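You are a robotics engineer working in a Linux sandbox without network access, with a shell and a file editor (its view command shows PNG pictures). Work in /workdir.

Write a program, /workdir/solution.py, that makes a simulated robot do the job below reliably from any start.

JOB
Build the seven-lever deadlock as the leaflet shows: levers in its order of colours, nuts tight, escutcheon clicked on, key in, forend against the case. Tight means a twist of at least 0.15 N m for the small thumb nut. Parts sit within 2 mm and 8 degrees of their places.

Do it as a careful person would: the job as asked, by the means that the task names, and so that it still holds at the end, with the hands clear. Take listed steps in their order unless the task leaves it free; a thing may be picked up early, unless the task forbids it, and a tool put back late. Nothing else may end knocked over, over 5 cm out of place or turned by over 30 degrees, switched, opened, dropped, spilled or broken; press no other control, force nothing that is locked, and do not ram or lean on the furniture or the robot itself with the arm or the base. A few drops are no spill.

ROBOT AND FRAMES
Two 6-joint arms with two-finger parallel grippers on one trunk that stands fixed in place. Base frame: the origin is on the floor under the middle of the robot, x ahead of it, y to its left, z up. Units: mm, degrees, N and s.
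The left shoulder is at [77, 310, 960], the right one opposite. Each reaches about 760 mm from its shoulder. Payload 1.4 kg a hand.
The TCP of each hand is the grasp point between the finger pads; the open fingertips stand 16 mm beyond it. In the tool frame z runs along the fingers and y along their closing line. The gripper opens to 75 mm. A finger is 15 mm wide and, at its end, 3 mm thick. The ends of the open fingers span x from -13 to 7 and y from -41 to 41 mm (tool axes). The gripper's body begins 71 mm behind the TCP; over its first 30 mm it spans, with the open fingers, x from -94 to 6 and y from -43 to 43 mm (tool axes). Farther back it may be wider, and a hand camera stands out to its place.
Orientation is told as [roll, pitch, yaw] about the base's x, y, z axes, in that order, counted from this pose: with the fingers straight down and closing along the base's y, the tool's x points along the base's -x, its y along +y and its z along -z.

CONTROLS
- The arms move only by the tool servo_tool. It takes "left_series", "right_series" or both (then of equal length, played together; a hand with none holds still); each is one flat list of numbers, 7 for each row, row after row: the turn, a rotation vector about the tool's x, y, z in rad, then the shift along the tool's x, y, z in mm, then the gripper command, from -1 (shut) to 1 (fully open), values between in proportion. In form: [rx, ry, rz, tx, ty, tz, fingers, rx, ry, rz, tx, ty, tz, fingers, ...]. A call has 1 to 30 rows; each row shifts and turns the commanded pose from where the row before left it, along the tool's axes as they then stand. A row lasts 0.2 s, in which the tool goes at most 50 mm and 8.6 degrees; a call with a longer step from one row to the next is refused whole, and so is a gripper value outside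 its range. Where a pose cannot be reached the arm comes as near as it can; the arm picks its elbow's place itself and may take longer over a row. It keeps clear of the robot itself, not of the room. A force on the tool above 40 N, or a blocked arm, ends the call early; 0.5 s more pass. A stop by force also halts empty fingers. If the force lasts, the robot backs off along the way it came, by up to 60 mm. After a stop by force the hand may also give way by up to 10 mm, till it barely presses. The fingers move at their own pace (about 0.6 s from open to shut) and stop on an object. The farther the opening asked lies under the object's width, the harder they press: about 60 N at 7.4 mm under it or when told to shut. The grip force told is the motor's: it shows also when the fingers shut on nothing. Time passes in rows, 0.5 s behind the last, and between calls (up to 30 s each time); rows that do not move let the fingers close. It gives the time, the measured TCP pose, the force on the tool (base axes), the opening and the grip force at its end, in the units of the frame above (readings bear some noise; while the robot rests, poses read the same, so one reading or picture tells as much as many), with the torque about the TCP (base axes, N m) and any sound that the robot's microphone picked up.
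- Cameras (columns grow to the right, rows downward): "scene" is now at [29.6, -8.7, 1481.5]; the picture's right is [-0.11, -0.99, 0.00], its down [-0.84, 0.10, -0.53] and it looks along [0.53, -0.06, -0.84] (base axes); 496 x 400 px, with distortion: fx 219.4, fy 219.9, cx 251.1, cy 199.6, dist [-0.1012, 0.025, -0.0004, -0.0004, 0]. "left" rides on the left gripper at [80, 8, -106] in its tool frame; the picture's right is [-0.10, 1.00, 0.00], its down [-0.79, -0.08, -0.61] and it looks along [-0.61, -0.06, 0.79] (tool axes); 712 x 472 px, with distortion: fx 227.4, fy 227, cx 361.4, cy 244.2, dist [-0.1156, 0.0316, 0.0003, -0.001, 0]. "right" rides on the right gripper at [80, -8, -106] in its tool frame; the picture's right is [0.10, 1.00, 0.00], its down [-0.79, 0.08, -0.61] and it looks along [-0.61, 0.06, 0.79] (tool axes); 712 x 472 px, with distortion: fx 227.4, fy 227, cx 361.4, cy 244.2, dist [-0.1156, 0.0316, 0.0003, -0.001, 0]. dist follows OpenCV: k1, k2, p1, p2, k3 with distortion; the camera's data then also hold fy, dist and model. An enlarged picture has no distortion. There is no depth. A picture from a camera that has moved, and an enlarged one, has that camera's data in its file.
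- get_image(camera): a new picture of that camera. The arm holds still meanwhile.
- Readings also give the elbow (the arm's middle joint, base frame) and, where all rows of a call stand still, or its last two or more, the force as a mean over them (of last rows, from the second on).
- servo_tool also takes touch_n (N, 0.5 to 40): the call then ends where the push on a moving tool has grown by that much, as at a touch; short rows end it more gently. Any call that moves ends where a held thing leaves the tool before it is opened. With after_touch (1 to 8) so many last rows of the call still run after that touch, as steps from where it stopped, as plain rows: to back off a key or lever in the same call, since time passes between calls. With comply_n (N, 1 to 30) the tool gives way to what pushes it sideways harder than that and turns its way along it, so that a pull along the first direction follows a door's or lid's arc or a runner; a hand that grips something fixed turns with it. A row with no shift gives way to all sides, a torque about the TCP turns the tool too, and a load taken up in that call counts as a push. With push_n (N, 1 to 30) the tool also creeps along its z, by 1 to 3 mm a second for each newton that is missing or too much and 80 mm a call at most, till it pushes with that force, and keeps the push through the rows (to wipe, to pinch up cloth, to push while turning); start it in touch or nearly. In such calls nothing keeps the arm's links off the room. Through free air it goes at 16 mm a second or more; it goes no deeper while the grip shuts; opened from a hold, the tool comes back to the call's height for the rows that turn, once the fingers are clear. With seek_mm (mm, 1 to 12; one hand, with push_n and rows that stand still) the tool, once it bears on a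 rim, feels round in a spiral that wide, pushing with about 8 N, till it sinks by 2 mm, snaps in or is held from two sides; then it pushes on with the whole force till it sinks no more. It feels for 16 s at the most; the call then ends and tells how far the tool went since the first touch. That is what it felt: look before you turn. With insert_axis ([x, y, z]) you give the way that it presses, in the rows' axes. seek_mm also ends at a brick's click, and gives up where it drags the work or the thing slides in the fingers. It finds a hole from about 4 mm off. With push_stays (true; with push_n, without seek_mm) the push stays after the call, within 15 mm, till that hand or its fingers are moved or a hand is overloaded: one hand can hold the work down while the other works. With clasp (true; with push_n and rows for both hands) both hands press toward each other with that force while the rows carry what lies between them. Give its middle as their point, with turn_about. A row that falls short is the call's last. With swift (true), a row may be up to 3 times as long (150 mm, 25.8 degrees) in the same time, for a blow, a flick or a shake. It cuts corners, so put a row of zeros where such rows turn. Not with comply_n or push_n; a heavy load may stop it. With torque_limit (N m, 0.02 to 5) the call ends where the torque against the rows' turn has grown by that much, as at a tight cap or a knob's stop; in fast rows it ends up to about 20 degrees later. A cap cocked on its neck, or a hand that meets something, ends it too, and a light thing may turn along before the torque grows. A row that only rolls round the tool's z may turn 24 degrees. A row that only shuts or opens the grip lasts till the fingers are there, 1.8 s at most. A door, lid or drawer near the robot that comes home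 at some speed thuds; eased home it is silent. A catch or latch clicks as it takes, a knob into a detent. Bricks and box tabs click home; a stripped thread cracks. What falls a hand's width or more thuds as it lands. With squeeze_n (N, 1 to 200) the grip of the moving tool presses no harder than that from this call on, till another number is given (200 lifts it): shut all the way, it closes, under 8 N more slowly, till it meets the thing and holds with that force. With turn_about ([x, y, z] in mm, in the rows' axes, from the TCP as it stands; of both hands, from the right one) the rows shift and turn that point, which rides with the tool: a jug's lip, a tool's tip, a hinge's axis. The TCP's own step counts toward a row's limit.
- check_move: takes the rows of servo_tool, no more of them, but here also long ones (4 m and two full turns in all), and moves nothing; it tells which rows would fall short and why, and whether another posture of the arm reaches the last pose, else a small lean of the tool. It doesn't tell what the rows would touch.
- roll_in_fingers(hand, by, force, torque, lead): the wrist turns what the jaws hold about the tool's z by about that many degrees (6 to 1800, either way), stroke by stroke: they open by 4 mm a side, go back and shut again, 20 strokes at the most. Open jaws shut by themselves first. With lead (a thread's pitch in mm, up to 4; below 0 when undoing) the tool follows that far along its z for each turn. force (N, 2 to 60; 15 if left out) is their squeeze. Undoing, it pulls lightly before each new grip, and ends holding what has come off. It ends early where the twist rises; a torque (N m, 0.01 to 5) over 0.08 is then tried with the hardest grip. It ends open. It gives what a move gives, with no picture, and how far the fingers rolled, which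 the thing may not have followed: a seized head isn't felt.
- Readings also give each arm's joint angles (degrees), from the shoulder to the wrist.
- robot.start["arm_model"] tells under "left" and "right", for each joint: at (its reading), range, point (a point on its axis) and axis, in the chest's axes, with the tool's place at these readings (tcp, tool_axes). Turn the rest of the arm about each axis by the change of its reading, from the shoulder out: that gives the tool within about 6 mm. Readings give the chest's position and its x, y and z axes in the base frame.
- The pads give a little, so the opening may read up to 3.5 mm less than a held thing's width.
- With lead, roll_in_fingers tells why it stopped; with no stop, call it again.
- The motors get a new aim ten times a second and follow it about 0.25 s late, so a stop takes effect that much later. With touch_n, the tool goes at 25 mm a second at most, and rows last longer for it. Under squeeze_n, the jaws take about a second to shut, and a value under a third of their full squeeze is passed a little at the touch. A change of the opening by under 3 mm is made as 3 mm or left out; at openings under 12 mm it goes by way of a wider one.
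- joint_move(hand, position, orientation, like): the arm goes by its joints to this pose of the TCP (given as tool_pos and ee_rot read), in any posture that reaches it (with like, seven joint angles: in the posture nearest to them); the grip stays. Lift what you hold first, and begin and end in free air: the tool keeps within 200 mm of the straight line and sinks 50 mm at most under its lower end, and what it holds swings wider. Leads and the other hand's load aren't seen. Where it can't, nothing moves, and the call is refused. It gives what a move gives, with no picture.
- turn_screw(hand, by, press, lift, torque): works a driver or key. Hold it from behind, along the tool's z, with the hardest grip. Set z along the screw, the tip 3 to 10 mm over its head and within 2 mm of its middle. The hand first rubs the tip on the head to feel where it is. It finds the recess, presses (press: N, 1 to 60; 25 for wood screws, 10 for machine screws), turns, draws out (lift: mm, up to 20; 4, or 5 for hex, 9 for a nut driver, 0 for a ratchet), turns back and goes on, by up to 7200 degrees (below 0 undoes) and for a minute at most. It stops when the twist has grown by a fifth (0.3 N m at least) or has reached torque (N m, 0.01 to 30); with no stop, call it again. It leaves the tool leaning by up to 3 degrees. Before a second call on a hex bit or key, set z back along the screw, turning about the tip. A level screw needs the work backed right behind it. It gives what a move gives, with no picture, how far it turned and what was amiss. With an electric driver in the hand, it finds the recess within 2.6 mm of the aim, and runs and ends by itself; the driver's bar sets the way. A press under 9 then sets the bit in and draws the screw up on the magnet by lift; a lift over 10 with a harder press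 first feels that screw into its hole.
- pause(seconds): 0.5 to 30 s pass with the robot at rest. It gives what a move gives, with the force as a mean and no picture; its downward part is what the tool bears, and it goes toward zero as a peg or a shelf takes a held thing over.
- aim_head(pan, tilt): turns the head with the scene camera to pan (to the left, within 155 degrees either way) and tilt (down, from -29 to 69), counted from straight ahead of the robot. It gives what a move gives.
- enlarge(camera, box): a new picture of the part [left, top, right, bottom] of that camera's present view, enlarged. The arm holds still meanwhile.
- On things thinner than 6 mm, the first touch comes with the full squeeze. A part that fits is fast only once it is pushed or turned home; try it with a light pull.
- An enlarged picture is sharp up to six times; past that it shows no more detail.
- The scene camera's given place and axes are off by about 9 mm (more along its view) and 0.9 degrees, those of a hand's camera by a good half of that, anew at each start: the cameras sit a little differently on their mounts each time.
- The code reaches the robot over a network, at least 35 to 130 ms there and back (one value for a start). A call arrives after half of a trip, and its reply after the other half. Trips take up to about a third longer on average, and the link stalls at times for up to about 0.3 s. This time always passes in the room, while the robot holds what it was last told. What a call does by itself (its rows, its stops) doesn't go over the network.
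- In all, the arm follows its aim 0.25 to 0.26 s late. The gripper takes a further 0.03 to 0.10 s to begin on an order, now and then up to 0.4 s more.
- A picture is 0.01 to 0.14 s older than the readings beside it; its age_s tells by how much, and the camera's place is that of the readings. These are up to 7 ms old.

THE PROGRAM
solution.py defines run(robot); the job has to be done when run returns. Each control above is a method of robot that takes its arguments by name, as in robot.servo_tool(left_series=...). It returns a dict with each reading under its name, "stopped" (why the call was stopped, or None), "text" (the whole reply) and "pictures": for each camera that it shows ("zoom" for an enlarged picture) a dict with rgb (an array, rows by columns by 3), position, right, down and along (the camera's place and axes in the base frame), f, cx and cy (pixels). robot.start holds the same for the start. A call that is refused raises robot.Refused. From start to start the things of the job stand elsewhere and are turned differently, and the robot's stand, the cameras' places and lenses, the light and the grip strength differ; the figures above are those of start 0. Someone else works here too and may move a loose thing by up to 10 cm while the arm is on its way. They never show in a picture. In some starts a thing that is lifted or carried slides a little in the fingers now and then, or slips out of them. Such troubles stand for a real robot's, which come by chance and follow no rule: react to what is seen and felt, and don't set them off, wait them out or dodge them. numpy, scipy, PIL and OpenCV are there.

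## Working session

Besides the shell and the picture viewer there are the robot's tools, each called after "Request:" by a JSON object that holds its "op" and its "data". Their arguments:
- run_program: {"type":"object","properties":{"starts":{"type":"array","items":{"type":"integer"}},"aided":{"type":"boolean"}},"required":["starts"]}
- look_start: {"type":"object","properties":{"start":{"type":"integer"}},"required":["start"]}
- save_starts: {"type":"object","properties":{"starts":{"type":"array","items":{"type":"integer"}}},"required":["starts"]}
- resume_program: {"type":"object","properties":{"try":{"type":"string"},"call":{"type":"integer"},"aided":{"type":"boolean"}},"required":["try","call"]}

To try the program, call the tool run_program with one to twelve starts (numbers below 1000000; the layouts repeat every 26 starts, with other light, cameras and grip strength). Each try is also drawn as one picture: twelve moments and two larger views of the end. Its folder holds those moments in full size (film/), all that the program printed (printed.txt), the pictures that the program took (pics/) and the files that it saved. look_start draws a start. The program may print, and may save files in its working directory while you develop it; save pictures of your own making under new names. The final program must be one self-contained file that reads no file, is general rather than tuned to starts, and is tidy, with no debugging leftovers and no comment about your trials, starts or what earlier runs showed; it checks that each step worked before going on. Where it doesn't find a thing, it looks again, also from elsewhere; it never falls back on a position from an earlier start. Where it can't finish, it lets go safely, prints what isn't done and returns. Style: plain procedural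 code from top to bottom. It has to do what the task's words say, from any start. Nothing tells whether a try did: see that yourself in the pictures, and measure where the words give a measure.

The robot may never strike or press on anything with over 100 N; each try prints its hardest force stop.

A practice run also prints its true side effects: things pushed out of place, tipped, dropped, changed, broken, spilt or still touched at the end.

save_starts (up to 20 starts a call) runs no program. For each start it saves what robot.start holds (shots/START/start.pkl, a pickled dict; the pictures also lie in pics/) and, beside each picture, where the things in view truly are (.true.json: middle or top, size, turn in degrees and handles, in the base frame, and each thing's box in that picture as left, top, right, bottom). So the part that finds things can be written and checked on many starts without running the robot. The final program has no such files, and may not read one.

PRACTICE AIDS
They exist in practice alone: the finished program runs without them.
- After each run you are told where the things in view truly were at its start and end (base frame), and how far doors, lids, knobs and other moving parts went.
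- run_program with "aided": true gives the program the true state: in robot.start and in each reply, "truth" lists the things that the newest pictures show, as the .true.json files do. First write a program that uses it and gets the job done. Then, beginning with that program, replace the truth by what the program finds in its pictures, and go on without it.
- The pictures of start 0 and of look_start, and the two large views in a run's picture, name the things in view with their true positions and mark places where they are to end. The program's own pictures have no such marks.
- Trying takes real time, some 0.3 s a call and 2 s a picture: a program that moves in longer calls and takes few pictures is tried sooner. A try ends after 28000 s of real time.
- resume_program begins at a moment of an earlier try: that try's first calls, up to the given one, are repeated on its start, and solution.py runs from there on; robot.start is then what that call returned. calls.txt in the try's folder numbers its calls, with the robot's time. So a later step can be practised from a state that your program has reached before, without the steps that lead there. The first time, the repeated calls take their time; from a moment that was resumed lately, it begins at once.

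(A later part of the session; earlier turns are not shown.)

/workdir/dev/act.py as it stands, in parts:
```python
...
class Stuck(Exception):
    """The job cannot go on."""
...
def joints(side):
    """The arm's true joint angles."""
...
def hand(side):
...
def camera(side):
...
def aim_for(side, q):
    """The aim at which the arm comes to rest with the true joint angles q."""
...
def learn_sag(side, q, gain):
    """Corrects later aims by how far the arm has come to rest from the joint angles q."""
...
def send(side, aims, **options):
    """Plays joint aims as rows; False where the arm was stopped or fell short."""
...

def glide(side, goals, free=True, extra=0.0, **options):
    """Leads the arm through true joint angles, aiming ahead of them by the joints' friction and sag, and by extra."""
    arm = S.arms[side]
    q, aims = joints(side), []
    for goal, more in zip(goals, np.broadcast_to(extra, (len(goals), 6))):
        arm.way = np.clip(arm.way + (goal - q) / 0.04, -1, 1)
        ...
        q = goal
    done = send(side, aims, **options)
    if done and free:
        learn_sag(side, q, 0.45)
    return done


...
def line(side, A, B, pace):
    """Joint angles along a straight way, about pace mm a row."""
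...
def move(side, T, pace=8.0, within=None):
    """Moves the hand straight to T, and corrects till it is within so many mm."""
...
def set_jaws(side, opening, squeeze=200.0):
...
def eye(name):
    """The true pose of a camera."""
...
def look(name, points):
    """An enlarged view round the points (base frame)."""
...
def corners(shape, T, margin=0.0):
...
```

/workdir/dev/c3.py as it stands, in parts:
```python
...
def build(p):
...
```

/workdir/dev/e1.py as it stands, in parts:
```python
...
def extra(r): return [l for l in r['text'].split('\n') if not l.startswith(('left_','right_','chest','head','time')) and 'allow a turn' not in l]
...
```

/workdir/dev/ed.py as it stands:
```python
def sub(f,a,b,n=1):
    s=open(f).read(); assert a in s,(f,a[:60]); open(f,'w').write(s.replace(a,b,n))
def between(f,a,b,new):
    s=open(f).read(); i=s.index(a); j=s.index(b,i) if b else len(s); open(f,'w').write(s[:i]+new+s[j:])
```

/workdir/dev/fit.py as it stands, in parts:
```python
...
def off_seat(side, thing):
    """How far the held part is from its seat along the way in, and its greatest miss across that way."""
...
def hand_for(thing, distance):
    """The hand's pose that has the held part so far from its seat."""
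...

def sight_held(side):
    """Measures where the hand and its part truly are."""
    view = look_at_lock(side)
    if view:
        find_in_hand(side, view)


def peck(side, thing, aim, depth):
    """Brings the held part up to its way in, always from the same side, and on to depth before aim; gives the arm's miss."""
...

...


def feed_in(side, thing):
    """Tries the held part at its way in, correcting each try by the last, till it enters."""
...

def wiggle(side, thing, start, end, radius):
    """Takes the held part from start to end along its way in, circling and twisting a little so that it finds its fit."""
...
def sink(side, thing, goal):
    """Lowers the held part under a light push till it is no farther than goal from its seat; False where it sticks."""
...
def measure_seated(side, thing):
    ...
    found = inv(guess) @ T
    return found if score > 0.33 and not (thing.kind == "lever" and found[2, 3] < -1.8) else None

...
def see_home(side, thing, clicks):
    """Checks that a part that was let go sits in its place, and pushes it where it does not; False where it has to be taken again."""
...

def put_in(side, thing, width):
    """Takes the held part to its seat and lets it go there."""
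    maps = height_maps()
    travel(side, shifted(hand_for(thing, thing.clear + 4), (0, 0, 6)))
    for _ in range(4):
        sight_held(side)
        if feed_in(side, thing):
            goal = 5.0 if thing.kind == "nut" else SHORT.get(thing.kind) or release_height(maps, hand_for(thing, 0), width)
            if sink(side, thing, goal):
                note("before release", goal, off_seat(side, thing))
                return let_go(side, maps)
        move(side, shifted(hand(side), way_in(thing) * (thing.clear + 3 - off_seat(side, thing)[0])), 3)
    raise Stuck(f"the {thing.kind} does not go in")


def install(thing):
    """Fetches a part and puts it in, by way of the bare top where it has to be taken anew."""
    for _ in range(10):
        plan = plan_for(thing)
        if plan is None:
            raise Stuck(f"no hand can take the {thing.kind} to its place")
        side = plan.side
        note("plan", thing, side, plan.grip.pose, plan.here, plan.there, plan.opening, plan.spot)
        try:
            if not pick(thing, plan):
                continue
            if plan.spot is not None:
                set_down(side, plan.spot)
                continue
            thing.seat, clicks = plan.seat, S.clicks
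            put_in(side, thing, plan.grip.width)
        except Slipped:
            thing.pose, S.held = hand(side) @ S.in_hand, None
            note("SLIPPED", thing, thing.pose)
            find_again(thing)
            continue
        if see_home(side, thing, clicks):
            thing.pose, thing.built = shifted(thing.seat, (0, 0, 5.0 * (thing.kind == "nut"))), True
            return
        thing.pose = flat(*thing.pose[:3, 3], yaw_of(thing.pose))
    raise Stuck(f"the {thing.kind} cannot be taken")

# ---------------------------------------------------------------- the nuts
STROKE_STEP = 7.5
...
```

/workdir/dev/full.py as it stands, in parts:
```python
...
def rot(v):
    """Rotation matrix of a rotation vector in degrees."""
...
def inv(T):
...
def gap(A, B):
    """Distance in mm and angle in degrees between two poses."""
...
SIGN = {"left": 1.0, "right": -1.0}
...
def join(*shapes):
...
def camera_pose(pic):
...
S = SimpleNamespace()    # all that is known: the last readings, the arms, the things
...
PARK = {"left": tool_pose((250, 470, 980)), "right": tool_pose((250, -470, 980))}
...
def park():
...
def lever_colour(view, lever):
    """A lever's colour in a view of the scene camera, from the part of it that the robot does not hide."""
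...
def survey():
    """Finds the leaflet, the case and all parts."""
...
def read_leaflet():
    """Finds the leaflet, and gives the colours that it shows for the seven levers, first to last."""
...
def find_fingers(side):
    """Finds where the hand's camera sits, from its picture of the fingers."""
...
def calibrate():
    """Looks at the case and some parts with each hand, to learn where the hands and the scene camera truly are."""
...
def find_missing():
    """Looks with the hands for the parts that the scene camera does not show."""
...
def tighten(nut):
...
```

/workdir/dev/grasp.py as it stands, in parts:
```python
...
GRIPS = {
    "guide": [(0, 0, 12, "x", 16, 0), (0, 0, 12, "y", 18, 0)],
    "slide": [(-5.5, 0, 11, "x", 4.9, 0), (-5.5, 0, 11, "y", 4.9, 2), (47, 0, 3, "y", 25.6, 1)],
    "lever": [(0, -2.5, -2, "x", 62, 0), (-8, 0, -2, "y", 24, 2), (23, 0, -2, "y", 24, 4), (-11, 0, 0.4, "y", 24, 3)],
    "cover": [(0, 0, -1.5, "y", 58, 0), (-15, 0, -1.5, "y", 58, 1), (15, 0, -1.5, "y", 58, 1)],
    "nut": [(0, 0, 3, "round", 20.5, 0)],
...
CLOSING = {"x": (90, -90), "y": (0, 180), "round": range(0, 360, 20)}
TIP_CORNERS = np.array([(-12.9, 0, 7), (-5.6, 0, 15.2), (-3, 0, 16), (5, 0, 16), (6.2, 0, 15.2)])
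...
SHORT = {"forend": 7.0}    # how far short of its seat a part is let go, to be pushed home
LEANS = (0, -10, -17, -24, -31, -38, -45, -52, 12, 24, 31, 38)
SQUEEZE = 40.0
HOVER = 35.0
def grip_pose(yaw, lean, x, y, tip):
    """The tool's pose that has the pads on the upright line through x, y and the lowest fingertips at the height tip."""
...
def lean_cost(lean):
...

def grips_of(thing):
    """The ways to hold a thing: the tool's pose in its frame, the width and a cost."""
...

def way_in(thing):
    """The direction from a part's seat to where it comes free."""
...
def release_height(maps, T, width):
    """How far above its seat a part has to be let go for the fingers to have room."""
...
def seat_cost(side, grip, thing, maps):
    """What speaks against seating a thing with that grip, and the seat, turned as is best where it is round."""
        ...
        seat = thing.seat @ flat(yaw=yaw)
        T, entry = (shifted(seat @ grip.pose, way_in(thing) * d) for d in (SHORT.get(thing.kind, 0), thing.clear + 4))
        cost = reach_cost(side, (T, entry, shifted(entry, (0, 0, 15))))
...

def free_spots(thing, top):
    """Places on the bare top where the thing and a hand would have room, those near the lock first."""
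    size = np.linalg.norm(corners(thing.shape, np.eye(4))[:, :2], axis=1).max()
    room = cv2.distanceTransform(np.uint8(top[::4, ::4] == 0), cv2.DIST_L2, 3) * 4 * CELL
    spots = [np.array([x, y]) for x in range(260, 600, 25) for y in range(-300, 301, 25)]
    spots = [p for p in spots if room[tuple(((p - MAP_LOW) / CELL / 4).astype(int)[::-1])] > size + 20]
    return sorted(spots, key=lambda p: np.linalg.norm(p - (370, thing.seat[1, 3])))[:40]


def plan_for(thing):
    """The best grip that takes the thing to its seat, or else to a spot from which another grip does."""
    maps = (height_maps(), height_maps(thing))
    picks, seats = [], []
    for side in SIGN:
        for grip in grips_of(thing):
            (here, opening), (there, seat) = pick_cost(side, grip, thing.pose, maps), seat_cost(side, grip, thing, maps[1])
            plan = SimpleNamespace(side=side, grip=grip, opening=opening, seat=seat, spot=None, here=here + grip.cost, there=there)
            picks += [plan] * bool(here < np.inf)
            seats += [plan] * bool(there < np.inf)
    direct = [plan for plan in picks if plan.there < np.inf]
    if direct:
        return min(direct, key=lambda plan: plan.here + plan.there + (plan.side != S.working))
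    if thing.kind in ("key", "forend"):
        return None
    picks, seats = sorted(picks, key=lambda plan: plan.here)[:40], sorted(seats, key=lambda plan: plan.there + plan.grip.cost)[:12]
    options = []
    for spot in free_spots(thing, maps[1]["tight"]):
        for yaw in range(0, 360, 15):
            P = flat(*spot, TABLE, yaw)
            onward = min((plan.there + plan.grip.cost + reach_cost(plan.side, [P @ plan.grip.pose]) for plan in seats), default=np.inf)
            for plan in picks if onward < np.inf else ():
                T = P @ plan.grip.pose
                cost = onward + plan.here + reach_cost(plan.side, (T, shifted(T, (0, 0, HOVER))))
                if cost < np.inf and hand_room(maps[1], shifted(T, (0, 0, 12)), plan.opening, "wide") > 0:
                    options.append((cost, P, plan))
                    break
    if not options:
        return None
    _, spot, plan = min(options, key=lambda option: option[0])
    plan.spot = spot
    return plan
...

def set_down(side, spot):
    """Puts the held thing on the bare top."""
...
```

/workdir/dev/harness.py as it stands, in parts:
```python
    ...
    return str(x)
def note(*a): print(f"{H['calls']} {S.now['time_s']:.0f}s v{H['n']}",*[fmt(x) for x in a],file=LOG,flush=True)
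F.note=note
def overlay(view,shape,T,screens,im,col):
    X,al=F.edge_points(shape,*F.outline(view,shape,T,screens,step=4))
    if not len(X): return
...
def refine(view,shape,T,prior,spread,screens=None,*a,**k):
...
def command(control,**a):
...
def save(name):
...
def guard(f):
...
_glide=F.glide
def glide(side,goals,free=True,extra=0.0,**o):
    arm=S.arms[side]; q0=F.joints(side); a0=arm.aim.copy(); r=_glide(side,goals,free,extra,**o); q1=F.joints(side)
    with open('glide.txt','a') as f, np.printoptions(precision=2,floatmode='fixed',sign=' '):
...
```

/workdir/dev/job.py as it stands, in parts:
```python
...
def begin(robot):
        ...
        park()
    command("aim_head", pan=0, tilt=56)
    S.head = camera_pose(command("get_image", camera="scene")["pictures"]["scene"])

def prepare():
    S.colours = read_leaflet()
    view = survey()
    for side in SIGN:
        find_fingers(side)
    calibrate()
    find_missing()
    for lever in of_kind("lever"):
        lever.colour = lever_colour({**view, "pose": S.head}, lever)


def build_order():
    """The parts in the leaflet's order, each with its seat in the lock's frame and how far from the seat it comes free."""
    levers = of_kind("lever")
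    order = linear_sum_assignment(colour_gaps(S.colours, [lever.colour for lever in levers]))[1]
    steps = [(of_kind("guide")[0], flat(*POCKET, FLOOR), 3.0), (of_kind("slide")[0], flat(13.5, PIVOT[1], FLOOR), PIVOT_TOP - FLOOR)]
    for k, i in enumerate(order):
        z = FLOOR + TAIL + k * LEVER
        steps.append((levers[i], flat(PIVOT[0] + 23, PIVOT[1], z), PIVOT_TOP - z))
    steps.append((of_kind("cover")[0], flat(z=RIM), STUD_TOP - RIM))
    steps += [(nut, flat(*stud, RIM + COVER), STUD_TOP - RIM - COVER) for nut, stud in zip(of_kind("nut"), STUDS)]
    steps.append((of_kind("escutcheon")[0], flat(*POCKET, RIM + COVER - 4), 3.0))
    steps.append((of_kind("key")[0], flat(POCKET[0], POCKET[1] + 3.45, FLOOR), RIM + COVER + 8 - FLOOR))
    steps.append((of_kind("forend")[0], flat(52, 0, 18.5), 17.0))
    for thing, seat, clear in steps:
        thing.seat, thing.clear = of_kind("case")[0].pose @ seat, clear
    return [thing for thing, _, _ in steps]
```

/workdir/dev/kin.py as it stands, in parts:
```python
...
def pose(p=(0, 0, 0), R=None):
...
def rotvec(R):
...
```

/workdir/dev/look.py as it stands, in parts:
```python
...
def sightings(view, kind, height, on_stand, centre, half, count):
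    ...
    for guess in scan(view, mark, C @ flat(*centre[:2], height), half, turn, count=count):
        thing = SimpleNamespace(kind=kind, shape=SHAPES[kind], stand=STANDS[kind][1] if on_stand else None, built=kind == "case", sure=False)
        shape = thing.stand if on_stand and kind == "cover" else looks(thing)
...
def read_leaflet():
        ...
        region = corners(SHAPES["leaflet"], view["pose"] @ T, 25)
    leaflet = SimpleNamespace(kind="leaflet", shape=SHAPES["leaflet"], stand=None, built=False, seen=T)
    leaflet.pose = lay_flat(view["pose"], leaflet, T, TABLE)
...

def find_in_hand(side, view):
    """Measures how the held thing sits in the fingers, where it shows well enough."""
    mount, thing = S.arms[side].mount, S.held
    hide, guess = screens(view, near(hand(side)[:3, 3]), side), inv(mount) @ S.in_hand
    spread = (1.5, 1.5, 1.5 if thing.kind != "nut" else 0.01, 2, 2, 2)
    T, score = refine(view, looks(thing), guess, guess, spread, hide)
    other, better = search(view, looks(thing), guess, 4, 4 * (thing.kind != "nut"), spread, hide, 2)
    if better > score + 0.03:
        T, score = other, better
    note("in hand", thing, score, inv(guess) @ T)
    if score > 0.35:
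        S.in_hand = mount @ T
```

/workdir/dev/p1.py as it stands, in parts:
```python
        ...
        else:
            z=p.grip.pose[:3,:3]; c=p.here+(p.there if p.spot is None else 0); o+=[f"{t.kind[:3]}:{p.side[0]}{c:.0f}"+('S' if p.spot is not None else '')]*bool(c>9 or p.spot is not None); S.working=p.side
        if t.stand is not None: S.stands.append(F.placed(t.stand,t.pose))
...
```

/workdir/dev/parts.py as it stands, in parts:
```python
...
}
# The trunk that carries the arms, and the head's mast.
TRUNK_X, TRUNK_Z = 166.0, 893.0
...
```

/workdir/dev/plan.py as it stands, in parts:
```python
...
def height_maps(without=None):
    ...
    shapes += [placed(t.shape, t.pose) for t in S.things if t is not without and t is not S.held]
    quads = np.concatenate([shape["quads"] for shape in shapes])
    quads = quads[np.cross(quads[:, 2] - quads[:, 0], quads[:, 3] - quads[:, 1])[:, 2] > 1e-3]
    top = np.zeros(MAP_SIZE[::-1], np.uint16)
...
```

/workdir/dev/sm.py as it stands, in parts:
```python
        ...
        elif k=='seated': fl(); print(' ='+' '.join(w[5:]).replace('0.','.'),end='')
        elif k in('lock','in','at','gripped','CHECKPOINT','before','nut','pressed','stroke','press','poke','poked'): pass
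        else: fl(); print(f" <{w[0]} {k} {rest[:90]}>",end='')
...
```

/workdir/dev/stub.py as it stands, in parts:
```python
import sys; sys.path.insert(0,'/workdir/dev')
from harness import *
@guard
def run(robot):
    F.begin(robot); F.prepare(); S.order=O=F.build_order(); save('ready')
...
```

```bash
cd /workdir/dev; cat > /tmp/a.py <<'EOF'
from q1 import *
ld('28_2',180); side='right'; print(S.arms[side].usual)
for q in ([59,40,97,44,73,-91],):
    q=np.array(q)-S.arms[side].usual; e,j,c,T=F.links(side,q); print(e,j,c); print(T)
    B=F.apply(T,F.BODY_POINTS); B=B[B[:,2]<905]; i=B[:,0].argmin(); print('body min x',B[i],F.apply(F.inv(T),B[i]))
    op=42; outer = [(x, y * (op / 2 + 23), -48) for x in (-66, 6.5) for y in (-1, 1)] + [(x, y, -71) for x in (-94, 6) for y in (-43, 43)]
    print(F.apply(T,outer))
EOF
PYTHONPATH=. python3 /tmp/a.py; grep -E "^(172|186|196|208|218|237) .*plan" ../runs/028_start2/log.txt;  grep -E " plan lever" ../runs/028_start11/log.txt; grep -E "^(20[3-5]|21[2-5]) " ../runs/028_start2/glide.txt | cut -c1-62
```

```text
172 353s v47 plan lever left [-15.4 0.0 16.6|176.1 -0.0 37.4] 4.12 inf 42 [260.0 50.0 740.0|-0.0 -0.0 -120.0]
186 386s v49 plan lever right [-0.0 0.0 17.2|118.1 118.1 -17.7] 0.68 inf 75 [260.0 50.0 740.0|0.0 0.0 165.0]
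196 412s v50 plan lever right [-0.0 0.0 17.2|118.1 118.1 -17.7] 0.68 inf 75 [260.0 50.0 740.0|0.0 0.0 165.0]
208 436s v51 plan lever right [-0.0 0.0 17.2|118.1 118.1 -17.7] 0.68 inf 75 [260.0 50.0 740.0|0.0 0.0 165.0]
218 450s v52 plan lever left [-8.4 0.0 16.4|180.0 -0.0 0.0] 2.00 inf 42 [260.0 50.0 740.0|0.0 0.0 120.0]
237 497s v54 plan lever left [-0.0 -5.0 17.2|-118.1 118.1 17.7] 0.68 1.04 75 None
112 226s v35 plan lever left [-15.4 0.0 16.6|176.1 -0.0 37.4] 4.12 inf 42 [285.0 0.0 740.0|-0.0 -0.0 -120.0]
131 278s v37 plan lever right [-0.0 -1.2 17.0|122.0 122.0 -10.7] 0.40 inf 75 [285.0 -25.0 740.0|0.0 0.0 150.0]
144 317s v38 plan lever right [0.0 -2.9 16.4|127.3 127.3 0.0] 0.00 inf 75 [285.0 -25.0 740.0|0.0 0.0 30.0]
166 338s v42 plan lever left [-0.0 -3.8 17.0|-122.0 122.0 10.7] 0.40 3.34 75 None
188 379s v48 plan lever left [-0.0 -3.8 14.6|-122.0 122.0 10.7] 0.40 3.17 75 None
212 430s v55 plan lever left [-15.4 0.0 16.6|176.1 -0.0 37.4] 4.12 inf 42 [285.0 0.0 740.0|-0.0 -0.0 -120.0]
230 478s v57 plan lever right [-0.0 -1.2 17.0|122.0 122.0 -10.7] 0.40 inf 75 [285.0 -25.0 740.0|-0.0 -0.0 -150.0]
247 520s v59 plan lever right [0.0 -2.1 16.4|127.3 -127.3 -0.0] 0.00 1.17 75 None
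272 571s v66 plan lever left [-0.0 -3.8 14.6|-122.0 122.0 10.7] 0.40 2.33 75 None
294 619s v72 plan lever left [-16.5 0.0 16.3|173.5 -0.0 48.1] 5.45 inf 42 [285.0 0.0 740.0|-0.0 -0.0 -120.0]
311 662s v74 plan lever left [-9.3 0.0 17.0|0.0 170.0 0.0] 2.40 5.73 42 None
332 704s v80 plan lever left [-15.4 0.0 16.6|176.1 -0.0 37.4] 4.12 inf 42 [285.0 0.0 740.0|-0.0 -0.0 -120.0]
352 752s v82 plan lever left [-9.3 0.0 17.0|0.0 170.0 0.0] 2.40 3.64 42 None
374 798s v88 plan lever left [-0.0 -3.8 14.6|-122.0 122.0 10.7] 0.40 1.50 75 None
204 r 6 F q [ 59.00  41.00  97.00  42.00  73.00 -91.00] sag [-
205 r 4 C q [ 59.00  41.00  97.00  42.00  73.00 -91.00] sag [-
213 r 4 F q [ 60.00  40.00  96.00  44.00  73.00 -90.00] sag [-
214 r 10 F q [ 60.00  40.00  96.00  44.00  73.00 -90.00] sag [
215 r 4 C q [ 60.00  40.00  96.00  44.00  73.00 -90.00] sag [-Traceback (most recent call last):
  File "/tmp/a.py", line 1, in <module>
    from q1 import *
  File "/workdir/dev/q1.py", line 1, in <module>
    import pickle,sys,numpy as np,full as F,glob
  File "/workdir/dev/full.py", line 8, in <module>
    import cv2
ModuleNotFoundError: No module named 'cv2'
```

```bash
cd /workdir/dev; echo $PYTHONPATH; cp /tmp/a.py a.py; python3 a.py
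```

```text
[-0.4 -0.2  1.   1.1  1.  -3.3]
[ 156.9 -136.2 1161.7] [ 265.4   47.1 1026.7] [266.   48.2 952.7]
[[  0.8  -0.5  -0.3 258.1]
 [ -0.5  -0.8   0.2  54. ]
 [ -0.3  -0.   -1.  780.9]
 [  0.    0.    0.    1. ]]
body min x [178.1  54.1 877.4] [-94.  43. -71.]
[[241.7 116.7 847.2]
 [193.9  42.8 846.9]
 [299.6  79.4 824.7]
 [251.9   5.5 824.4]
 [224.7 126.3 877.7]
 [178.1  54.1 877.4]
 [304.6  74.9 846.7]
 [258.    2.6 846.4]]
```

```bash
cd /workdir; python3 - <<'EOF'
import re,glob,numpy as np
E=[]
for f in glob.glob('runs/028_start*/glide.txt'):
    for l in open(f):
        w=l.split()
        if w[3]=='F':
            mm=np.array(re.findall(r'-?\d+\.\d+',l.split(' mm ')[1].split(']')[0]),float); E.append((np.linalg.norm(mm),f.split('/')[1][4:],w[0],w[2]))
e=np.array([x[0] for x in E]); print(len(e),np.percentile(e,[50,90,99]).round(1)); print([(round(x[0],1),*x[1:]) for x in sorted(E,reverse=True)[:22]])
import collections
d=collections.defaultdict(list)
for f in glob.glob('runs/02[68]_start*/log.txt'):
    for l in open(f):
        if ' in hand ' in l: w=l.split(); v=[float(x) for x in re.findall(r'-?\d+\.\d+',l)]; d[w[5]].append((v[0],np.linalg.norm(v[1:4]),np.linalg.norm(v[4:]),f.split('/')[1],w[0]))
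for k,v in d.items():
    a=np.array([x[:3] for x in v]); print(k,len(a),'score',np.percentile(a[:,0],[0,5,50]).round(2),[(round(x[0],2),round(x[1],1),round(x[2],1),x[3][1:].replace('start',''),x[4]) for x in v if (x[1]>3 or x[2]>3) and k!='cover'])
EOF
```

```text
856 [ 1.7  3.8 10.4]
[(np.float64(55.8), 'start8', '265', '13'), (np.float64(51.3), 'start8', '294', '3'), (np.float64(24.2), 'start2', '214', '10'), (np.float64(23.0), 'start2', '192', '9'), (np.float64(14.3), 'start8', '297', '33'), (np.float64(12.0), 'start2', '204', '6'), (np.float64(11.2), 'start8', '786', '31'), (np.float64(11.1), 'start8', '755', '17'), (np.float64(10.5), 'start11', '132', '28'), (np.float64(10.3), 'start8', '326', '6'), (np.float64(10.1), 'start2', '213', '4'), (np.float64(9.2), 'start8', '573', '25'), (np.float64(9.1), 'start2', '191', '4'), (np.float64(9.0), 'start8', '764', '23'), (np.float64(9.0), 'start2', '466', '25'), (np.float64(8.4), 'start2', '115', '26'), (np.float64(8.2), 'start8', '619', '24'), (np.float64(8.0), 'start11', '231', '28'), (np.float64(7.8), 'start1', '365', '25'), (np.float64(7.7), 'start8', '715', '9'), (np.float64(7.4), 'start11', '330', '10'), (np.float64(7.3), 'start11', '345', '6')]
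guide 148 score [0.58 0.62 0.77] [(0.84, np.float64(3.0), np.float64(0.0), '28_9', '60'), (0.61, np.float64(1.1), np.float64(4.4), '26_7', '66')]
slide 67 score [0.35 0.63 0.76] [(0.35, np.float64(4.5), np.float64(1.8), '26_10', '93'), (0.49, np.float64(3.1), np.float64(4.9), '26_5', '88'), (0.58, np.float64(1.2), np.float64(3.1), '26_5', '91'), (0.71, np.float64(3.1), np.float64(0.5), '28_8', '93')]
lever 454 score [0.28 0.62 0.74] [(0.71, np.float64(3.4), np.float64(1.1), '26_9', '119'), (0.7, np.float64(3.1), np.float64(1.3), '26_6', '125'), (0.73, np.float64(3.4), np.float64(1.0), '28_9', '107'), (0.73, np.float64(3.1), np.float64(1.2), '28_9', '129'), (0.76, np.float64(4.1), np.float64(0.4), '28_9', '259')]
cover 62 score [0.13 0.16 0.5 ] []
nut 68 score [0.62 0.64 0.73] []
escutcheon 180 score [0.31 0.57 0.62] []
key 32 score [0.54 0.55 0.6 ] [(0.56, np.float64(3.0), np.float64(0.3), '26_12', '570'), (0.6, np.float64(3.6), np.float64(0.6), '28_8', '738')]
forend 19 score [0.61 0.62 0.65] []
```

```bash
cd /workdir/dev; cat > e.py <<'EOF'
from ed import *
# arrival check
sub('act.py','''    done = send(side, aims, **options)
    if done and free:
        learn_sag(side, q, 0.45)
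    return done
''','''    done = send(side, aims)
    if done and free:
        if gap(hand(side), forward(side, q))[0] > 18:
            send(side, [aim_for(side, joints(side))] * 2)
            arm.lost = True
            return False
        learn_sag(side, q, 0.45)
    return done
''')
sub('act.py','def glide(side, goals, free=True, extra=0.0, **options):','def glide(side, goals, free=True, extra=0.0):')
sub('act.py','''    """Leads the arm through true joint angles, aiming ahead of them by the joints' friction and sag, and by extra."""''',
'''    """Leads the arm through true joint angles, aiming ahead of them by the joints' friction and sag, and by extra.

    False where it was stopped, or was held back on a way that should be free.
    """''')
# keep off the guide
sub('parts.py','''# The trunk that carries''','''# The guide stands loose in its pocket: the fingers keep out of this room round it.
GUIDE_ROOM = block(-10, 10, -11, 11, 0, 23.3)
# The trunk that carries''')
sub('plan.py','''    quads = np.concatenate([shape["quads"] for shape in shapes])
''','''    shapes += [placed(GUIDE_ROOM, t.pose) for t in of_kind("guide") if t.built]
    quads = np.concatenate([shape["quads"] for shape in shapes])
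''')
sub('look.py','built=kind == "case", sure=False)','built=kind == "case", sure=False, missed=[])')
between('look.py','def find_in_hand(',None,'''def find_in_hand(side, view):
    """Measures how the held thing sits in the fingers; False where it does not show well enough."""
    mount, thing = S.arms[side].mount, S.held
    hide, guess = screens(view, near(hand(side)[:3, 3]), side), inv(mount) @ S.in_hand
    turns = thing.kind != "nut"
    spread = (1.5, 1.5, 1.5 if turns else 0.01, 2, 2, 2)
    fits = [refine(view, looks(thing), guess, guess, spread, hide), search(view, looks(thing), guess, 4, 4 * turns, spread, hide, 2)]
    T, score = fits[int(fits[1][1] > fits[0][1] + 0.03)]
    if score < (0.3 if thing.kind == "cover" else 0.5):
        slid = [inv(mount) @ pose((0, 0, 12 + z), rot((0, tilt, 0))) @ flat(z=-12) @ S.in_hand for tilt in range(-21, 22, 7) for z in (-3, 0, 3)]
        wider = max((search(view, looks(thing), P, 7, 6 * turns, spread, hide, 1) for P in slid), key=lambda fit: fit[1])
        T, score = wider if wider[1] > score + 0.1 else (T, score)
    note("in hand", thing, score, inv(guess) @ T)
    if score > 0.33:
        S.in_hand = mount @ T
    return score > 0.33
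''')
between('grasp.py','def grips_of(','def way_in(','''def grips_of(thing, z, fine=False):
    """The ways to hold a thing that lies at height z: the tool's pose in its frame before and after the pads have squared it up."""
    grips = []
    twists = (0, -12, 12, -22, 22, -32, 32) if fine and thing.kind in ("guide", "slide", "escutcheon", "nut") else (0,)
    for x, y, tip, axis, width, cost in GRIPS[thing.kind]:
        spot = (x, y, max(tip, TABLE + 0.4 - z))
        grips += [SimpleNamespace(pose=grip_pose(yaw + twist, lean, *spot), held=grip_pose(yaw, lean, *spot), width=width,
                                  cost=cost + lean_cost(lean) + 0.2 * abs(twist))
                  for yaw in CLOSING[axis] for lean in (range(-56, 44, 3) if fine else LEANS) for twist in twists]
    return grips


def reach_cost(side, poses):
    """What speaks against the arm's posture at these poses: joints near their ends, and a straight elbow."""
    q = np.array([inverse(side, T) for T in poses])
    room = min(joint_room(q), joint_room(q - S.arms[side].usual))
    return np.inf if room < 4 else 0.4 * max(13 - room, 0) + 0.1 * max(54 - q[:, 2].min(), 0)


def trunk_cost(side, T, opening):
    """What speaks against the hand being at T, where the robot, going by its own readings, keeps it off the trunk."""
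    own = forward(side, inverse(side, T) - S.arms[side].usual)
    outer = [(x, y * (opening / 2 + 23), -48) for x in (-66, 6.5) for y in (-1, 1)] + [(x, y, -71) for x in (-100, 6) for y in (-52, 52)]
    room = apply(own, outer)[:, 0].min() - TRUNK_X
    return np.inf if room < 5 else 0.2 * max(20 - room, 0)


def pick_cost(side, grip, P, maps):
    """What speaks against taking a thing at P with that grip, and the opening for it."""
    T = P @ grip.pose
    cost = reach_cost(side, (T, shifted(T, (0, 0, HOVER))))
    if cost < np.inf:
        for spare, more in ((18, 0), (12, 1), (9, 3)):
            opening = min(grip.width + spare, 75)
            total = cost + more + trunk_cost(side, T, opening)
            if total < np.inf and min(hand_room(maps[0], T, opening, "near"), hand_room(maps[1], T, grip.width, "tight")) > 0.2:
                return total, opening
    return np.inf, 0


''')
sub('grasp.py','shifted(seat @ grip.pose, way_in','shifted(seat @ grip.held, way_in')
between('grasp.py','def free_spots(','def set_down(','''def free_spots(thing, top):
    """Poses on the bare top in which the thing and a hand would have room, those near the lock first."""
    size = np.linalg.norm(corners(thing.shape, np.eye(4))[:, :2], axis=1).max()
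    room = cv2.distanceTransform(np.uint8(top[::4, ::4] == 0), cv2.DIST_L2, 3) * 4 * CELL
    spots = [np.array([x, y]) for x in range(270, 600, 30) for y in range(-390, 391, 30)]
    spots = [p for p in spots if room[tuple(((p - MAP_LOW) / CELL / 4).astype(int)[::-1])] > size + 16]
    spots = sorted(spots, key=lambda p: np.linalg.norm(p - (370, thing.seat[1, 3])))[:30]
    return [flat(*spot, TABLE, yaw) for spot in spots for yaw in range(0, 360, 15)]


def lay_cost(side, T, opening, maps):
    """What speaks against laying the held thing down with the hand at T."""
    cost = reach_cost(side, (T, shifted(T, (0, 0, HOVER))))
    if cost < np.inf and hand_room(maps, shifted(T, (0, 0, 4)), opening, "near") > 0:
        return cost + trunk_cost(side, T, opening)
    return np.inf


def plan_for(thing, fine=False):
    """The best grip that takes the thing to its seat, or else to a spot from which another grip does; None where there is none."""
    maps, picks = (height_maps(), height_maps(thing)), []
    for side in SIGN:
        for grip in grips_of(thing, thing.pose[2, 3], fine):
            cost, opening = pick_cost(side, grip, thing.pose, maps)
            if cost < np.inf:
                cost += grip.cost + 4 * sum(side == other and gap(grip.pose, G)[1] < 20 for other, G in thing.missed)
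                there, seat = seat_cost(side, grip, thing, maps[1])
                picks.append(SimpleNamespace(side=side, grip=grip, opening=opening, seat=seat, spot=None, here=cost, there=there))
    best = min(picks, key=lambda plan: plan.here + plan.there + (plan.side != S.working), default=None)
    if best and best.there < np.inf:
        return best
    if best and thing.kind not in ("key", "forend"):
        onward = [(seat_cost(side, grip, thing, maps[1])[0] + grip.cost, side, grip) for side in SIGN for grip in grips_of(thing, TABLE)]
        onward = [option for side in SIGN for option in sorted((o for o in onward if o[1] == side), key=lambda o: o[0])[:6]]
        picks, options = sorted(picks, key=lambda plan: plan.here)[:16], []
        for P in free_spots(thing, maps[1]["tight"]):
            after = min(cost + pick_cost(side, grip, P, maps)[0] for cost, side, grip in onward)
            for plan in picks if after < np.inf else ():
                options.append((after + plan.here + lay_cost(plan.side, P @ plan.grip.held, plan.opening, maps[1]), P, plan))
                if options[-1][0] < np.inf:
                    break
        cost, spot, plan = min(options, key=lambda option: option[0], default=(np.inf, None, None))
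        if cost < np.inf:
            plan.spot = spot
            return plan
    return None if fine else plan_for(thing, True)


def way_out(side, thing):
    """The sideways shift after which the held thing can rise without catching on something taller."""
    maps = height_maps()
    own = apply(thing.pose, surface(thing.shape["quads"], 2.0))
    own[:, 2] = own[:, 2].max()
    if headroom(maps["near"], own) < 0:
        ring = [np.array([np.cos(a), np.sin(a), 0]) for a in np.arange(12) * np.pi / 6]
        for shift in (length * way for length in range(4, 30, 4) for way in ring):
            free = all(headroom(maps["near"], own + shift + 3 * way) > 0 for way in ring[::3])
            if free and hand_room(maps, shifted(hand(side), shift + (0, 0, 3)), S.width, "near") > 0:
                return shift
    return np.zeros(3)


def pick(thing, plan):
    """Takes the thing as planned; False where it is not where the plan has it, or was not caught."""
    side, grip, expected = plan.side, plan.grip, thing.pose
    S.arms[side].opening = plan.opening
    travel(side, shifted(thing.pose @ grip.pose, (0, 0, HOVER)))
    if not locate(side, thing):
        find_again(thing)
        return False
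    mm, degrees = gap(expected, thing.pose)
    if mm > 6 or degrees > 8 or pick_cost(side, grip, thing.pose, (height_maps(), height_maps(thing)))[1] < plan.opening:
        thing.missed += [(side, grip.pose)] * (mm < 6 and degrees < 8)
        return False
    T = thing.pose @ grip.pose
    caught = move(side, shifted(T, (0, 0, 14)), within=2.0) and move(side, T, 3, within=1.3)
    if caught:
        if 0 < apply(grip.pose, TIP_CORNERS)[:, 2].min() < 1:
            glide(side, line(side, T, shifted(T, (0, 0, -5)), 2), free=False)
            place_hand(side, shifted(hand(side), (0, 0, thing.pose[2, 3] - apply(hand(side), TIP_CORNERS)[:, 2].min())))
        note("at grip", inv(T) @ hand(side))
        S.in_hand = inv(hand(side)) @ T @ inv(grip.held)
        S.width = set_jaws(side, 0, SQUEEZE)
        note("gripped", S.width, grip.width)
        caught = max(grip.width - 4, 0.8) < S.width < grip.width + 3
    if not caught:
        thing.missed.append((side, grip.pose))
        set_jaws(side, plan.opening)
        move(side, shifted(T, (0, 0, HOVER)))
        return False
    S.in_hand = shifted(S.in_hand, (0, (inv(grip.held) - S.in_hand)[1, 3], 0))
    if thing.stand is not None:
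        S.stands.append(placed(thing.stand, thing.pose))
    S.held, thing.stand = thing, None
    aside = way_out(side, thing)
    if aside.any():
        note("way out", aside)
        glide(side, line(side, shifted(hand(side), (0, 0, 3)), shifted(hand(side), aside + (0, 0, 3)), 2), free=False)
    move(side, shifted(hand(side), (0, 0, 30 if thing.kind == "key" else 16)), 4)
    find_in_hand(side, look(side, corners(thing.shape, hand(side) @ S.in_hand, 10)))
    return True


def let_go(side, maps, most_rise=0.0):
    """Takes the load off, rises till the fingers have room, opens them as far as there is room, and lifts the hand clear."""
    start, width = hand(side), S.width + 1.0
    glide(side, [joints(side)] * 2, free=False)
    wanted, rise = min(-hand_room(maps, start, width + 3, "tight"), most_rise), 0.0
    for _ in range(4):
        short = wanted - (hand(side) - start)[2, 3]
        if wanted > 0.3 and short > 0.3:
            rise += short
            glide(side, line(side, hand(side), shifted(start, (0, 0, min(rise, wanted + 4))), 1), free=False)
    T = hand(side)
    S.held.pose, S.held = T @ S.in_hand, None
    spare = max(s for s in (3, 5, 8, 12) if s == 3 or min(hand_room(maps, T, width + d + 1, "tight") for d in (s / 2, s)) > -0.3)
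    note("let go", wanted, (T - start)[2, 3], spare)
    set_jaws(side, width - 0.4 + spare)
    move(side, shifted(T, (0, 0, 30)), 4)


''')
between('grasp.py','def set_down(',None,'''def set_down(side, spot=None):
    """Puts the held thing on the bare top, at the spot or wherever there is room."""
    thing, maps = S.held, height_maps()
    if spot is None:
        spot = min(free_spots(thing, maps["tight"]), key=lambda P: lay_cost(side, P @ inv(S.in_hand), S.width + 12, maps))
    T = spot @ inv(S.in_hand)
    T = shifted(T, (0, 0, max(TABLE - apply(T, TIP_CORNERS)[:, 2].min(), 0)))
    travel(side, shifted(T, (0, 0, 15)))
    glide(side, line(side, hand(side), shifted(T, (0, 0, -4)), 2), free=False)
    place_hand(side, shifted(hand(side), (0, 0, (T - hand(side))[2, 3])))
    let_go(side, maps)
    thing.pose = flat(*thing.pose[:2, 3], TABLE, yaw_of(thing.pose))
''')
between('fit.py','def sight_held(','def peck(','''def sight_held(side):
    """Measures where the hand and its part truly are; False where the picture does not tell."""
    view = look_at_lock(side)
    return bool(view and find_in_hand(side, view))


''')
between('fit.py','def feed_in(','def wiggle(','''def feed_in(side, thing, goal):
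    """Tries the held part at its way in till it enters, each time where the tries so far make that likeliest."""
    lead, turn, way = np.zeros(3), 0.0, way_in(thing)
    across = np.delete(thing.seat[:3, :3], 0 if thing.kind == "forend" else 2, 1)
    sight = across.T @ (thing.seat - camera(side))[:3, 3]
    sight /= np.linalg.norm(sight)
    places = np.mgrid[-3:3.1:0.2, -3:3.1:0.2].reshape(2, -1).T
    odds = np.exp(-np.hypot(places @ sight / 1.2, places @ (sight[1], -sight[0]) / 0.4))
    unseen = 0
    for k in range(14):
        place = thing.seat[:3, 3] + across @ places[odds.argmax()]
        depth = max(thing.clear - 6, goal - 1.5 if goal > 2.5 else -4) if k else thing.clear + 2
        P = peck(side, thing, pose(place + lead, rot(way * turn) @ thing.seat[:3, :3]), depth)
        miss = P[:3, 3] - place
        lead = np.clip(lead - 0.8 * (miss - way * (miss @ way if k else depth)), -6, 6)
        turn = np.clip(turn - 0.8 * rotvec(P[:3, :3] @ thing.seat[:3, :3].T) @ way, -3, 3)
        unseen = 0 if sight_held(side) else unseen + 1
        distance, miss = off_seat(side, thing)
        note("peck", k, distance - thing.clear, inv(thing.seat) @ hand(side) @ S.in_hand)
        if unseen == 3 or miss > 12:
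            return False
        if k and distance < thing.clear - 1.4 and miss < 4:
            return True
        if k and distance > thing.clear + 1.2:
            lead -= way
        elif k:
            stalled = across.T @ (hand(side) @ S.in_hand - thing.seat)[:3, 3]
            odds *= 1 - 0.85 * np.exp(-((places - stalled) ** 2).sum(1) / 0.7)
            odds *= np.exp(0.3 / k ** 2 * (thing.clear - distance) * (places @ sight))
    return False


''')
between('fit.py','def put_in(','# ---------------------------------------------------------------- the nuts','''def put_in(side, thing, width):
    """Takes the held part to its seat and lets it go there; False where it does not go in."""
    maps = height_maps()
    travel(side, shifted(hand_for(thing, thing.clear + 4), (0, 0, 6)))
    for _ in range(4 if thing.kind in ("key", "forend") else 2):
        sight_held(side)
        goal = 5.0 if thing.kind == "nut" else SHORT.get(thing.kind) or release_height(maps, hand_for(thing, 0), width)
        if feed_in(side, thing, goal) and sink(side, thing, goal):
            note("before release", goal, off_seat(side, thing))
            let_go(side, maps, thing.clear - 2.8 - off_seat(side, thing)[0])
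            return True
        move(side, shifted(hand(side), way_in(thing) * (thing.clear + 5 - off_seat(side, thing)[0])), 3)
    return False


def install(thing):
    """Fetches a part and puts it in, by way of the bare top where it has to be taken anew."""
    failures = 0
    for _ in range(16):
        plan = plan_for(thing)
        if plan is None:
            if not look_round(thing.pose[:3, 3], 60) or not locate(S.working, thing):
                find_again(thing)
            plan = plan_for(thing)
        if plan is None:
            raise Stuck(f"no hand can take the {thing.kind} to its place")
        side = plan.side
        note("plan", thing, side, plan.grip.pose, plan.here, plan.there, plan.opening, plan.spot)
        try:
            if not pick(thing, plan):
                continue
            if plan.spot is not None:
                set_down(side, plan.spot)
                continue
            thing.seat, clicks = plan.seat, S.clicks
            if not put_in(side, thing, plan.grip.width):
                failures += 1
                if failures == 3 or thing.kind in ("key", "forend"):
                    raise Stuck(f"the {thing.kind} does not go in")
                set_down(side)
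                continue
        except Slipped:
            thing.pose, S.held = hand(side) @ S.in_hand, None
            note("SLIPPED", thing, thing.pose)
            find_again(thing)
            continue
        if see_home(side, thing, clicks):
            thing.pose, thing.built = shifted(thing.seat, (0, 0, 5.0 * (thing.kind == "nut"))), True
            return
        thing.pose = flat(*thing.pose[:3, 3], yaw_of(thing.pose))
    raise Stuck(f"the {thing.kind} cannot be taken")


''')
sub('fit.py','return found if score > 0.33 and not','return found if score > (0.33 if thing.kind == "cover" else 0.44) and not')
sub('harness.py','def glide(side,goals,free=True,extra=0.0,**o):','def glide(side,goals,free=True,extra=0.0):')
sub('harness.py','_glide(side,goals,free,extra,**o)','_glide(side,goals,free,extra)')
for f in ('p1.py','p2.py'): sub(f,"built=False,","built=False,missed=[],")
sub('p1.py',"+('S' if p.spot is not None else '')]","+('S' if p.spot is not None else '')+('T' if F.gap(p.grip.pose,p.grip.held)[1]>1 else '')]")
sub('sm.py',"'poke','poked'","'poke','poked','let','sight'")
EOF
python3 e.py && python3 build.py; (python3 p1.py $(seq 0 9) > /tmp/o1 2>&1 & python3 p1.py $(seq 10 19) > /tmp/o2 2>&1; wait); cat /tmp/o1 /tmp/o2
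```

```text
1871 lines
0 lev:l10 lev:l4S lev:l4S lev:l4S 25s
1 3s
2 lev:l4S 9s
3 sli:r0S lev:l4S lev:l4S 18s
4 sli:l0S 11s
5 sli:r0S lev:l0S 16s
6 lev:l10 3s
7 4s
8 3s
9 esc:r1S 11s
10 sli:r10S 10s
11 lev:l4S lev:l4S lev:l5S lev:l4S 30s
12 lev:l0S 11s
13 key:r9 for:r11 3s
14 3s
15 for:r10 4s
16 gui:NONE[ 778. -267.] lev:l2S lev:l1S 20s
17 4s
18 lev:l0S lev:l1S lev:l0S lev:l15 lev:l13 lev:l11 lev:l11 22s
19 for:r10 3s
```

```bash
cd /workdir/dev; cat > a.py <<'EOF'
from p2 import *
O=setup(16); t=O[0]; maps=(F.height_maps(),F.height_maps(t))
for u in S.things:
    if np.linalg.norm(u.pose[:2,3]-t.pose[:2,3])<260: print(u.kind,u.pose[:3,3],round(F.yaw_of(u.pose)))
for tip in (12,17):
  for yaw in (-30,-20,-10,0,10,20,30,40):
    o=[]
    for lean in range(-66,-43,3):
        T=F.pose(t.pose[:3,3])@F.grip_pose(yaw,lean,0,0,tip); q=F.inverse('right',T); q2=F.inverse('right',F.shifted(T,(0,0,35)))
        body=F.apply(T,F.BODY_POINTS)
        o.append(f"{lean}:{F.joint_room(q):.0f}/{F.joint_room(q2):.0f}/{F.headroom(maps[0]['wide'],body):.0f}/{body[:,2].min()-740:.0f}")
    print(tip,yaw,*o)
print(q)
EOF
python3 a.py
```

```text
guide [ 778. -267.  740.] 141
key [ 631. -170.  746.] -68
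forend [ 537. -357.  746.] -81
12 -30 -66:-11/-11/-101/-32 -63:-11/-11/-99/-24 -60:-11/-11/-91/-15 -57:-11/-11/-83/-7 -54:-11/-11/-74/2 -51:-11/-11/-65/10 -48:-11/-11/-57/17 -45:-11/-11/-48/25
12 -20 -66:11/14/-88/-32 -63:3/6/-89/-24 -60:-11/-11/-91/-15 -57:-11/-11/-83/-7 -54:-11/-11/-74/2 -51:-11/-11/-65/10 -48:-11/-11/-57/17 -45:-11/-11/-48/25
12 -10 -66:21/23/-60/-32 -63:15/17/-51/-24 -60:7/8/-43/-15 -57:-11/-11/-34/-7 -54:-11/-11/-26/2 -51:-11/-11/-18/10 -48:-11/-11/-10/17 -45:-11/-11/-3/25
12 0 -66:24/26/-32/-32 -63:19/21/-24/-24 -60:12/13/-15/-15 -57:-0/1/-7/-7 -54:-11/-11/2/2 -51:-11/-11/10/10 -48:-11/-11/17/17 -45:-11/-11/25/25
12 10 -66:23/25/-32/-32 -63:18/20/-24/-24 -60:10/12/-15/-15 -57:-4/-2/-7/-7 -54:-11/-11/2/2 -51:-11/-11/10/10 -48:-11/-11/17/17 -45:-11/-11/25/25
12 20 -66:17/20/-32/-32 -63:11/13/-24/-24 -60:-0/2/-15/-15 -57:-11/-11/-7/-7 -54:-11/-11/2/2 -51:-11/-11/10/10 -48:-11/-11/17/17 -45:-11/-11/25/25
12 30 -66:2/6/-32/-32 -63:-11/-11/-24/-24 -60:-11/-11/-15/-15 -57:-11/-11/-7/-7 -54:-11/-11/2/2 -51:-11/-11/10/10 -48:-11/-11/17/17 -45:-11/-11/25/25
12 40 -66:-11/-11/-32/-32 -63:-11/-11/-24/-24 -60:-11/-11/-15/-15 -57:-11/-11/-7/-7 -54:-11/-11/2/2 -51:-11/-11/10/10 -48:-11/-11/17/17 -45:-11/-11/25/25
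17 -30 -66:-11/-11/-96/-27 -63:-11/-11/-94/-19 -60:-11/-11/-86/-10 -57:-11/-11/-78/-2 -54:-11/-11/-69/7 -51:-11/-11/-60/15 -48:-11/-11/-52/22 -45:-11/-11/-43/30
17 -20 -66:12/14/-83/-27 -63:3/6/-84/-19 -60:-11/-11/-86/-10 -57:-11/-11/-78/-2 -54:-11/-11/-69/7 -51:-11/-11/-60/15 -48:-11/-11/-52/22 -45:-11/-11/-43/30
17 -10 -66:21/23/-55/-27 -63:16/17/-46/-19 -60:7/8/-38/-10 -57:-11/-11/-29/-2 -54:-11/-11/-21/7 -51:-11/-11/-13/15 -48:-11/-11/-5/22 -45:-11/-11/2/30
17 0 -66:25/26/-27/-27 -63:19/21/-19/-19 -60:12/13/-10/-10 -57:0/1/-2/-2 -54:-11/-11/7/7 -51:-11/-11/15/15 -48:-11/-11/22/22 -45:-11/-11/30/30
17 10 -66:24/25/-27/-27 -63:18/20/-19/-19 -60:11/12/-10/-10 -57:-3/-2/-2/-2 -54:-11/-11/7/7 -51:-11/-11/15/15 -48:-11/-11/22/22 -45:-11/-11/30/30
17 20 -66:18/20/-27/-27 -63:11/13/-19/-19 -60:1/2/-10/-10 -57:-11/-11/-2/-2 -54:-11/-11/7/7 -51:-11/-11/15/15 -48:-11/-11/22/22 -45:-11/-11/30/30
17 30 -66:3/6/-27/-27 -63:-11/-11/-19/-19 -60:-11/-11/-10/-10 -57:-11/-11/-2/-2 -54:-11/-11/7/7 -51:-11/-11/15/15 -48:-11/-11/22/22 -45:-11/-11/30/30
17 40 -66:-11/-11/-27/-27 -63:-11/-11/-19/-19 -60:-11/-11/-10/-10 -57:-11/-11/-2/-2 -54:-11/-11/7/7 -51:-11/-11/15/15 -48:-11/-11/22/22 -45:-11/-11/30/30
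[ -2.4  88.   13.8  41.8  61.5 -32.8]
```

```bash
cd /workdir/dev; cat > e.py <<'EOF'
from ed import *
between('job.py','''    command("aim_head", pan=0, tilt=56)''','def build_order(','''

def prepare():
    """Reads the leaflet, finds all things and learns the errors of the arms and cameras."""
    for pan, tilt in ((0, 56), (0, 48), (12, 52), (-12, 52)):
        command("aim_head", pan=pan, tilt=tilt)
        S.head, S.things = camera_pose(command("get_image", camera="scene")["pictures"]["scene"]), []
        S.colours = read_leaflet()
        view = survey()
        if S.colours and of_kind("case"):
            break
    else:
        raise Stuck("the leaflet or the case is nowhere to be seen")
    for side, sign in SIGN.items():
        places = [(110, -60 * sign, 0), (50, -160 * sign, 30)]
        while not find_fingers(side):
            if not places:
                raise Stuck(f"the {side} hand's camera does not show the fingers")
            travel(side, shifted(PARK[side], places.pop()), 35)
    calibrate()
    find_missing()
    for lever in of_kind("lever"):
        lever.colour = lever_colour({**view, "pose": S.head}, lever)


''')
open('job.py','a').write('''

def give_up(why, undone):
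    """Tells what is not done, lays down what is held and takes the hands away."""
    print(f"Stopped: {why}. Not done: {undone}.")
    try:
        if S.held:
            set_down(S.working)
        park()
    except (Stuck, Slipped, S.robot.Refused):
        print("The hands could not be taken clear.")


def run(robot):
    to_do = None
    try:
        begin(robot)
        prepare()
        to_do = build_order()
        note("ORDER", to_do)
        while to_do:
            install(to_do[0])
            if to_do[0].kind == "nut":
                note("SAVE", "nut")
                tighten(to_do[0])
            note("SAVE", to_do[0].kind)
            to_do.pop(0)
        park()
        print("The deadlock is built.")
    except (Stuck, robot.Refused) as why:
        give_up(why, "the whole job" if to_do is None else ", ".join(thing.kind for thing in to_do) or "taking the hands clear")
''')
sub('harness.py','''def note(*a): print(''','''def note(*a):
    if a[0]=='ORDER': S.order=list(a[1]); return save('ready')
    if a[0]=='SAVE': return save(a[1])
    print(''')
open('stub.py','w').write('''import sys; sys.path.insert(0,'/workdir/dev')
from harness import *
run=guard(F.run)
''')
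EOF
python3 e.py && python3 build.py && cp stub.py ../solution.py; cat > final.py <<'EOF'
# writes the self-contained program
import re,subprocess,sys
subprocess.run([sys.executable,'/workdir/dev/build.py'])
s=''.join(l for l in open('/workdir/dev/full.py') if not l.lstrip().startswith('note('))
assert 'note(' not in s and 'nutyaw' not in s
compile(s,'x','exec'); open(sys.argv[1] if len(sys.argv)>1 else '/workdir/solution.py','w').write(s); print(s.count('\n'))
EOF
python3 final.py /tmp/final.py; python3 -m pyflakes /tmp/final.py 2>&1 | head
```

```text
1912 lines
1912 lines
1888
python3.13: No module named pyflakes
```

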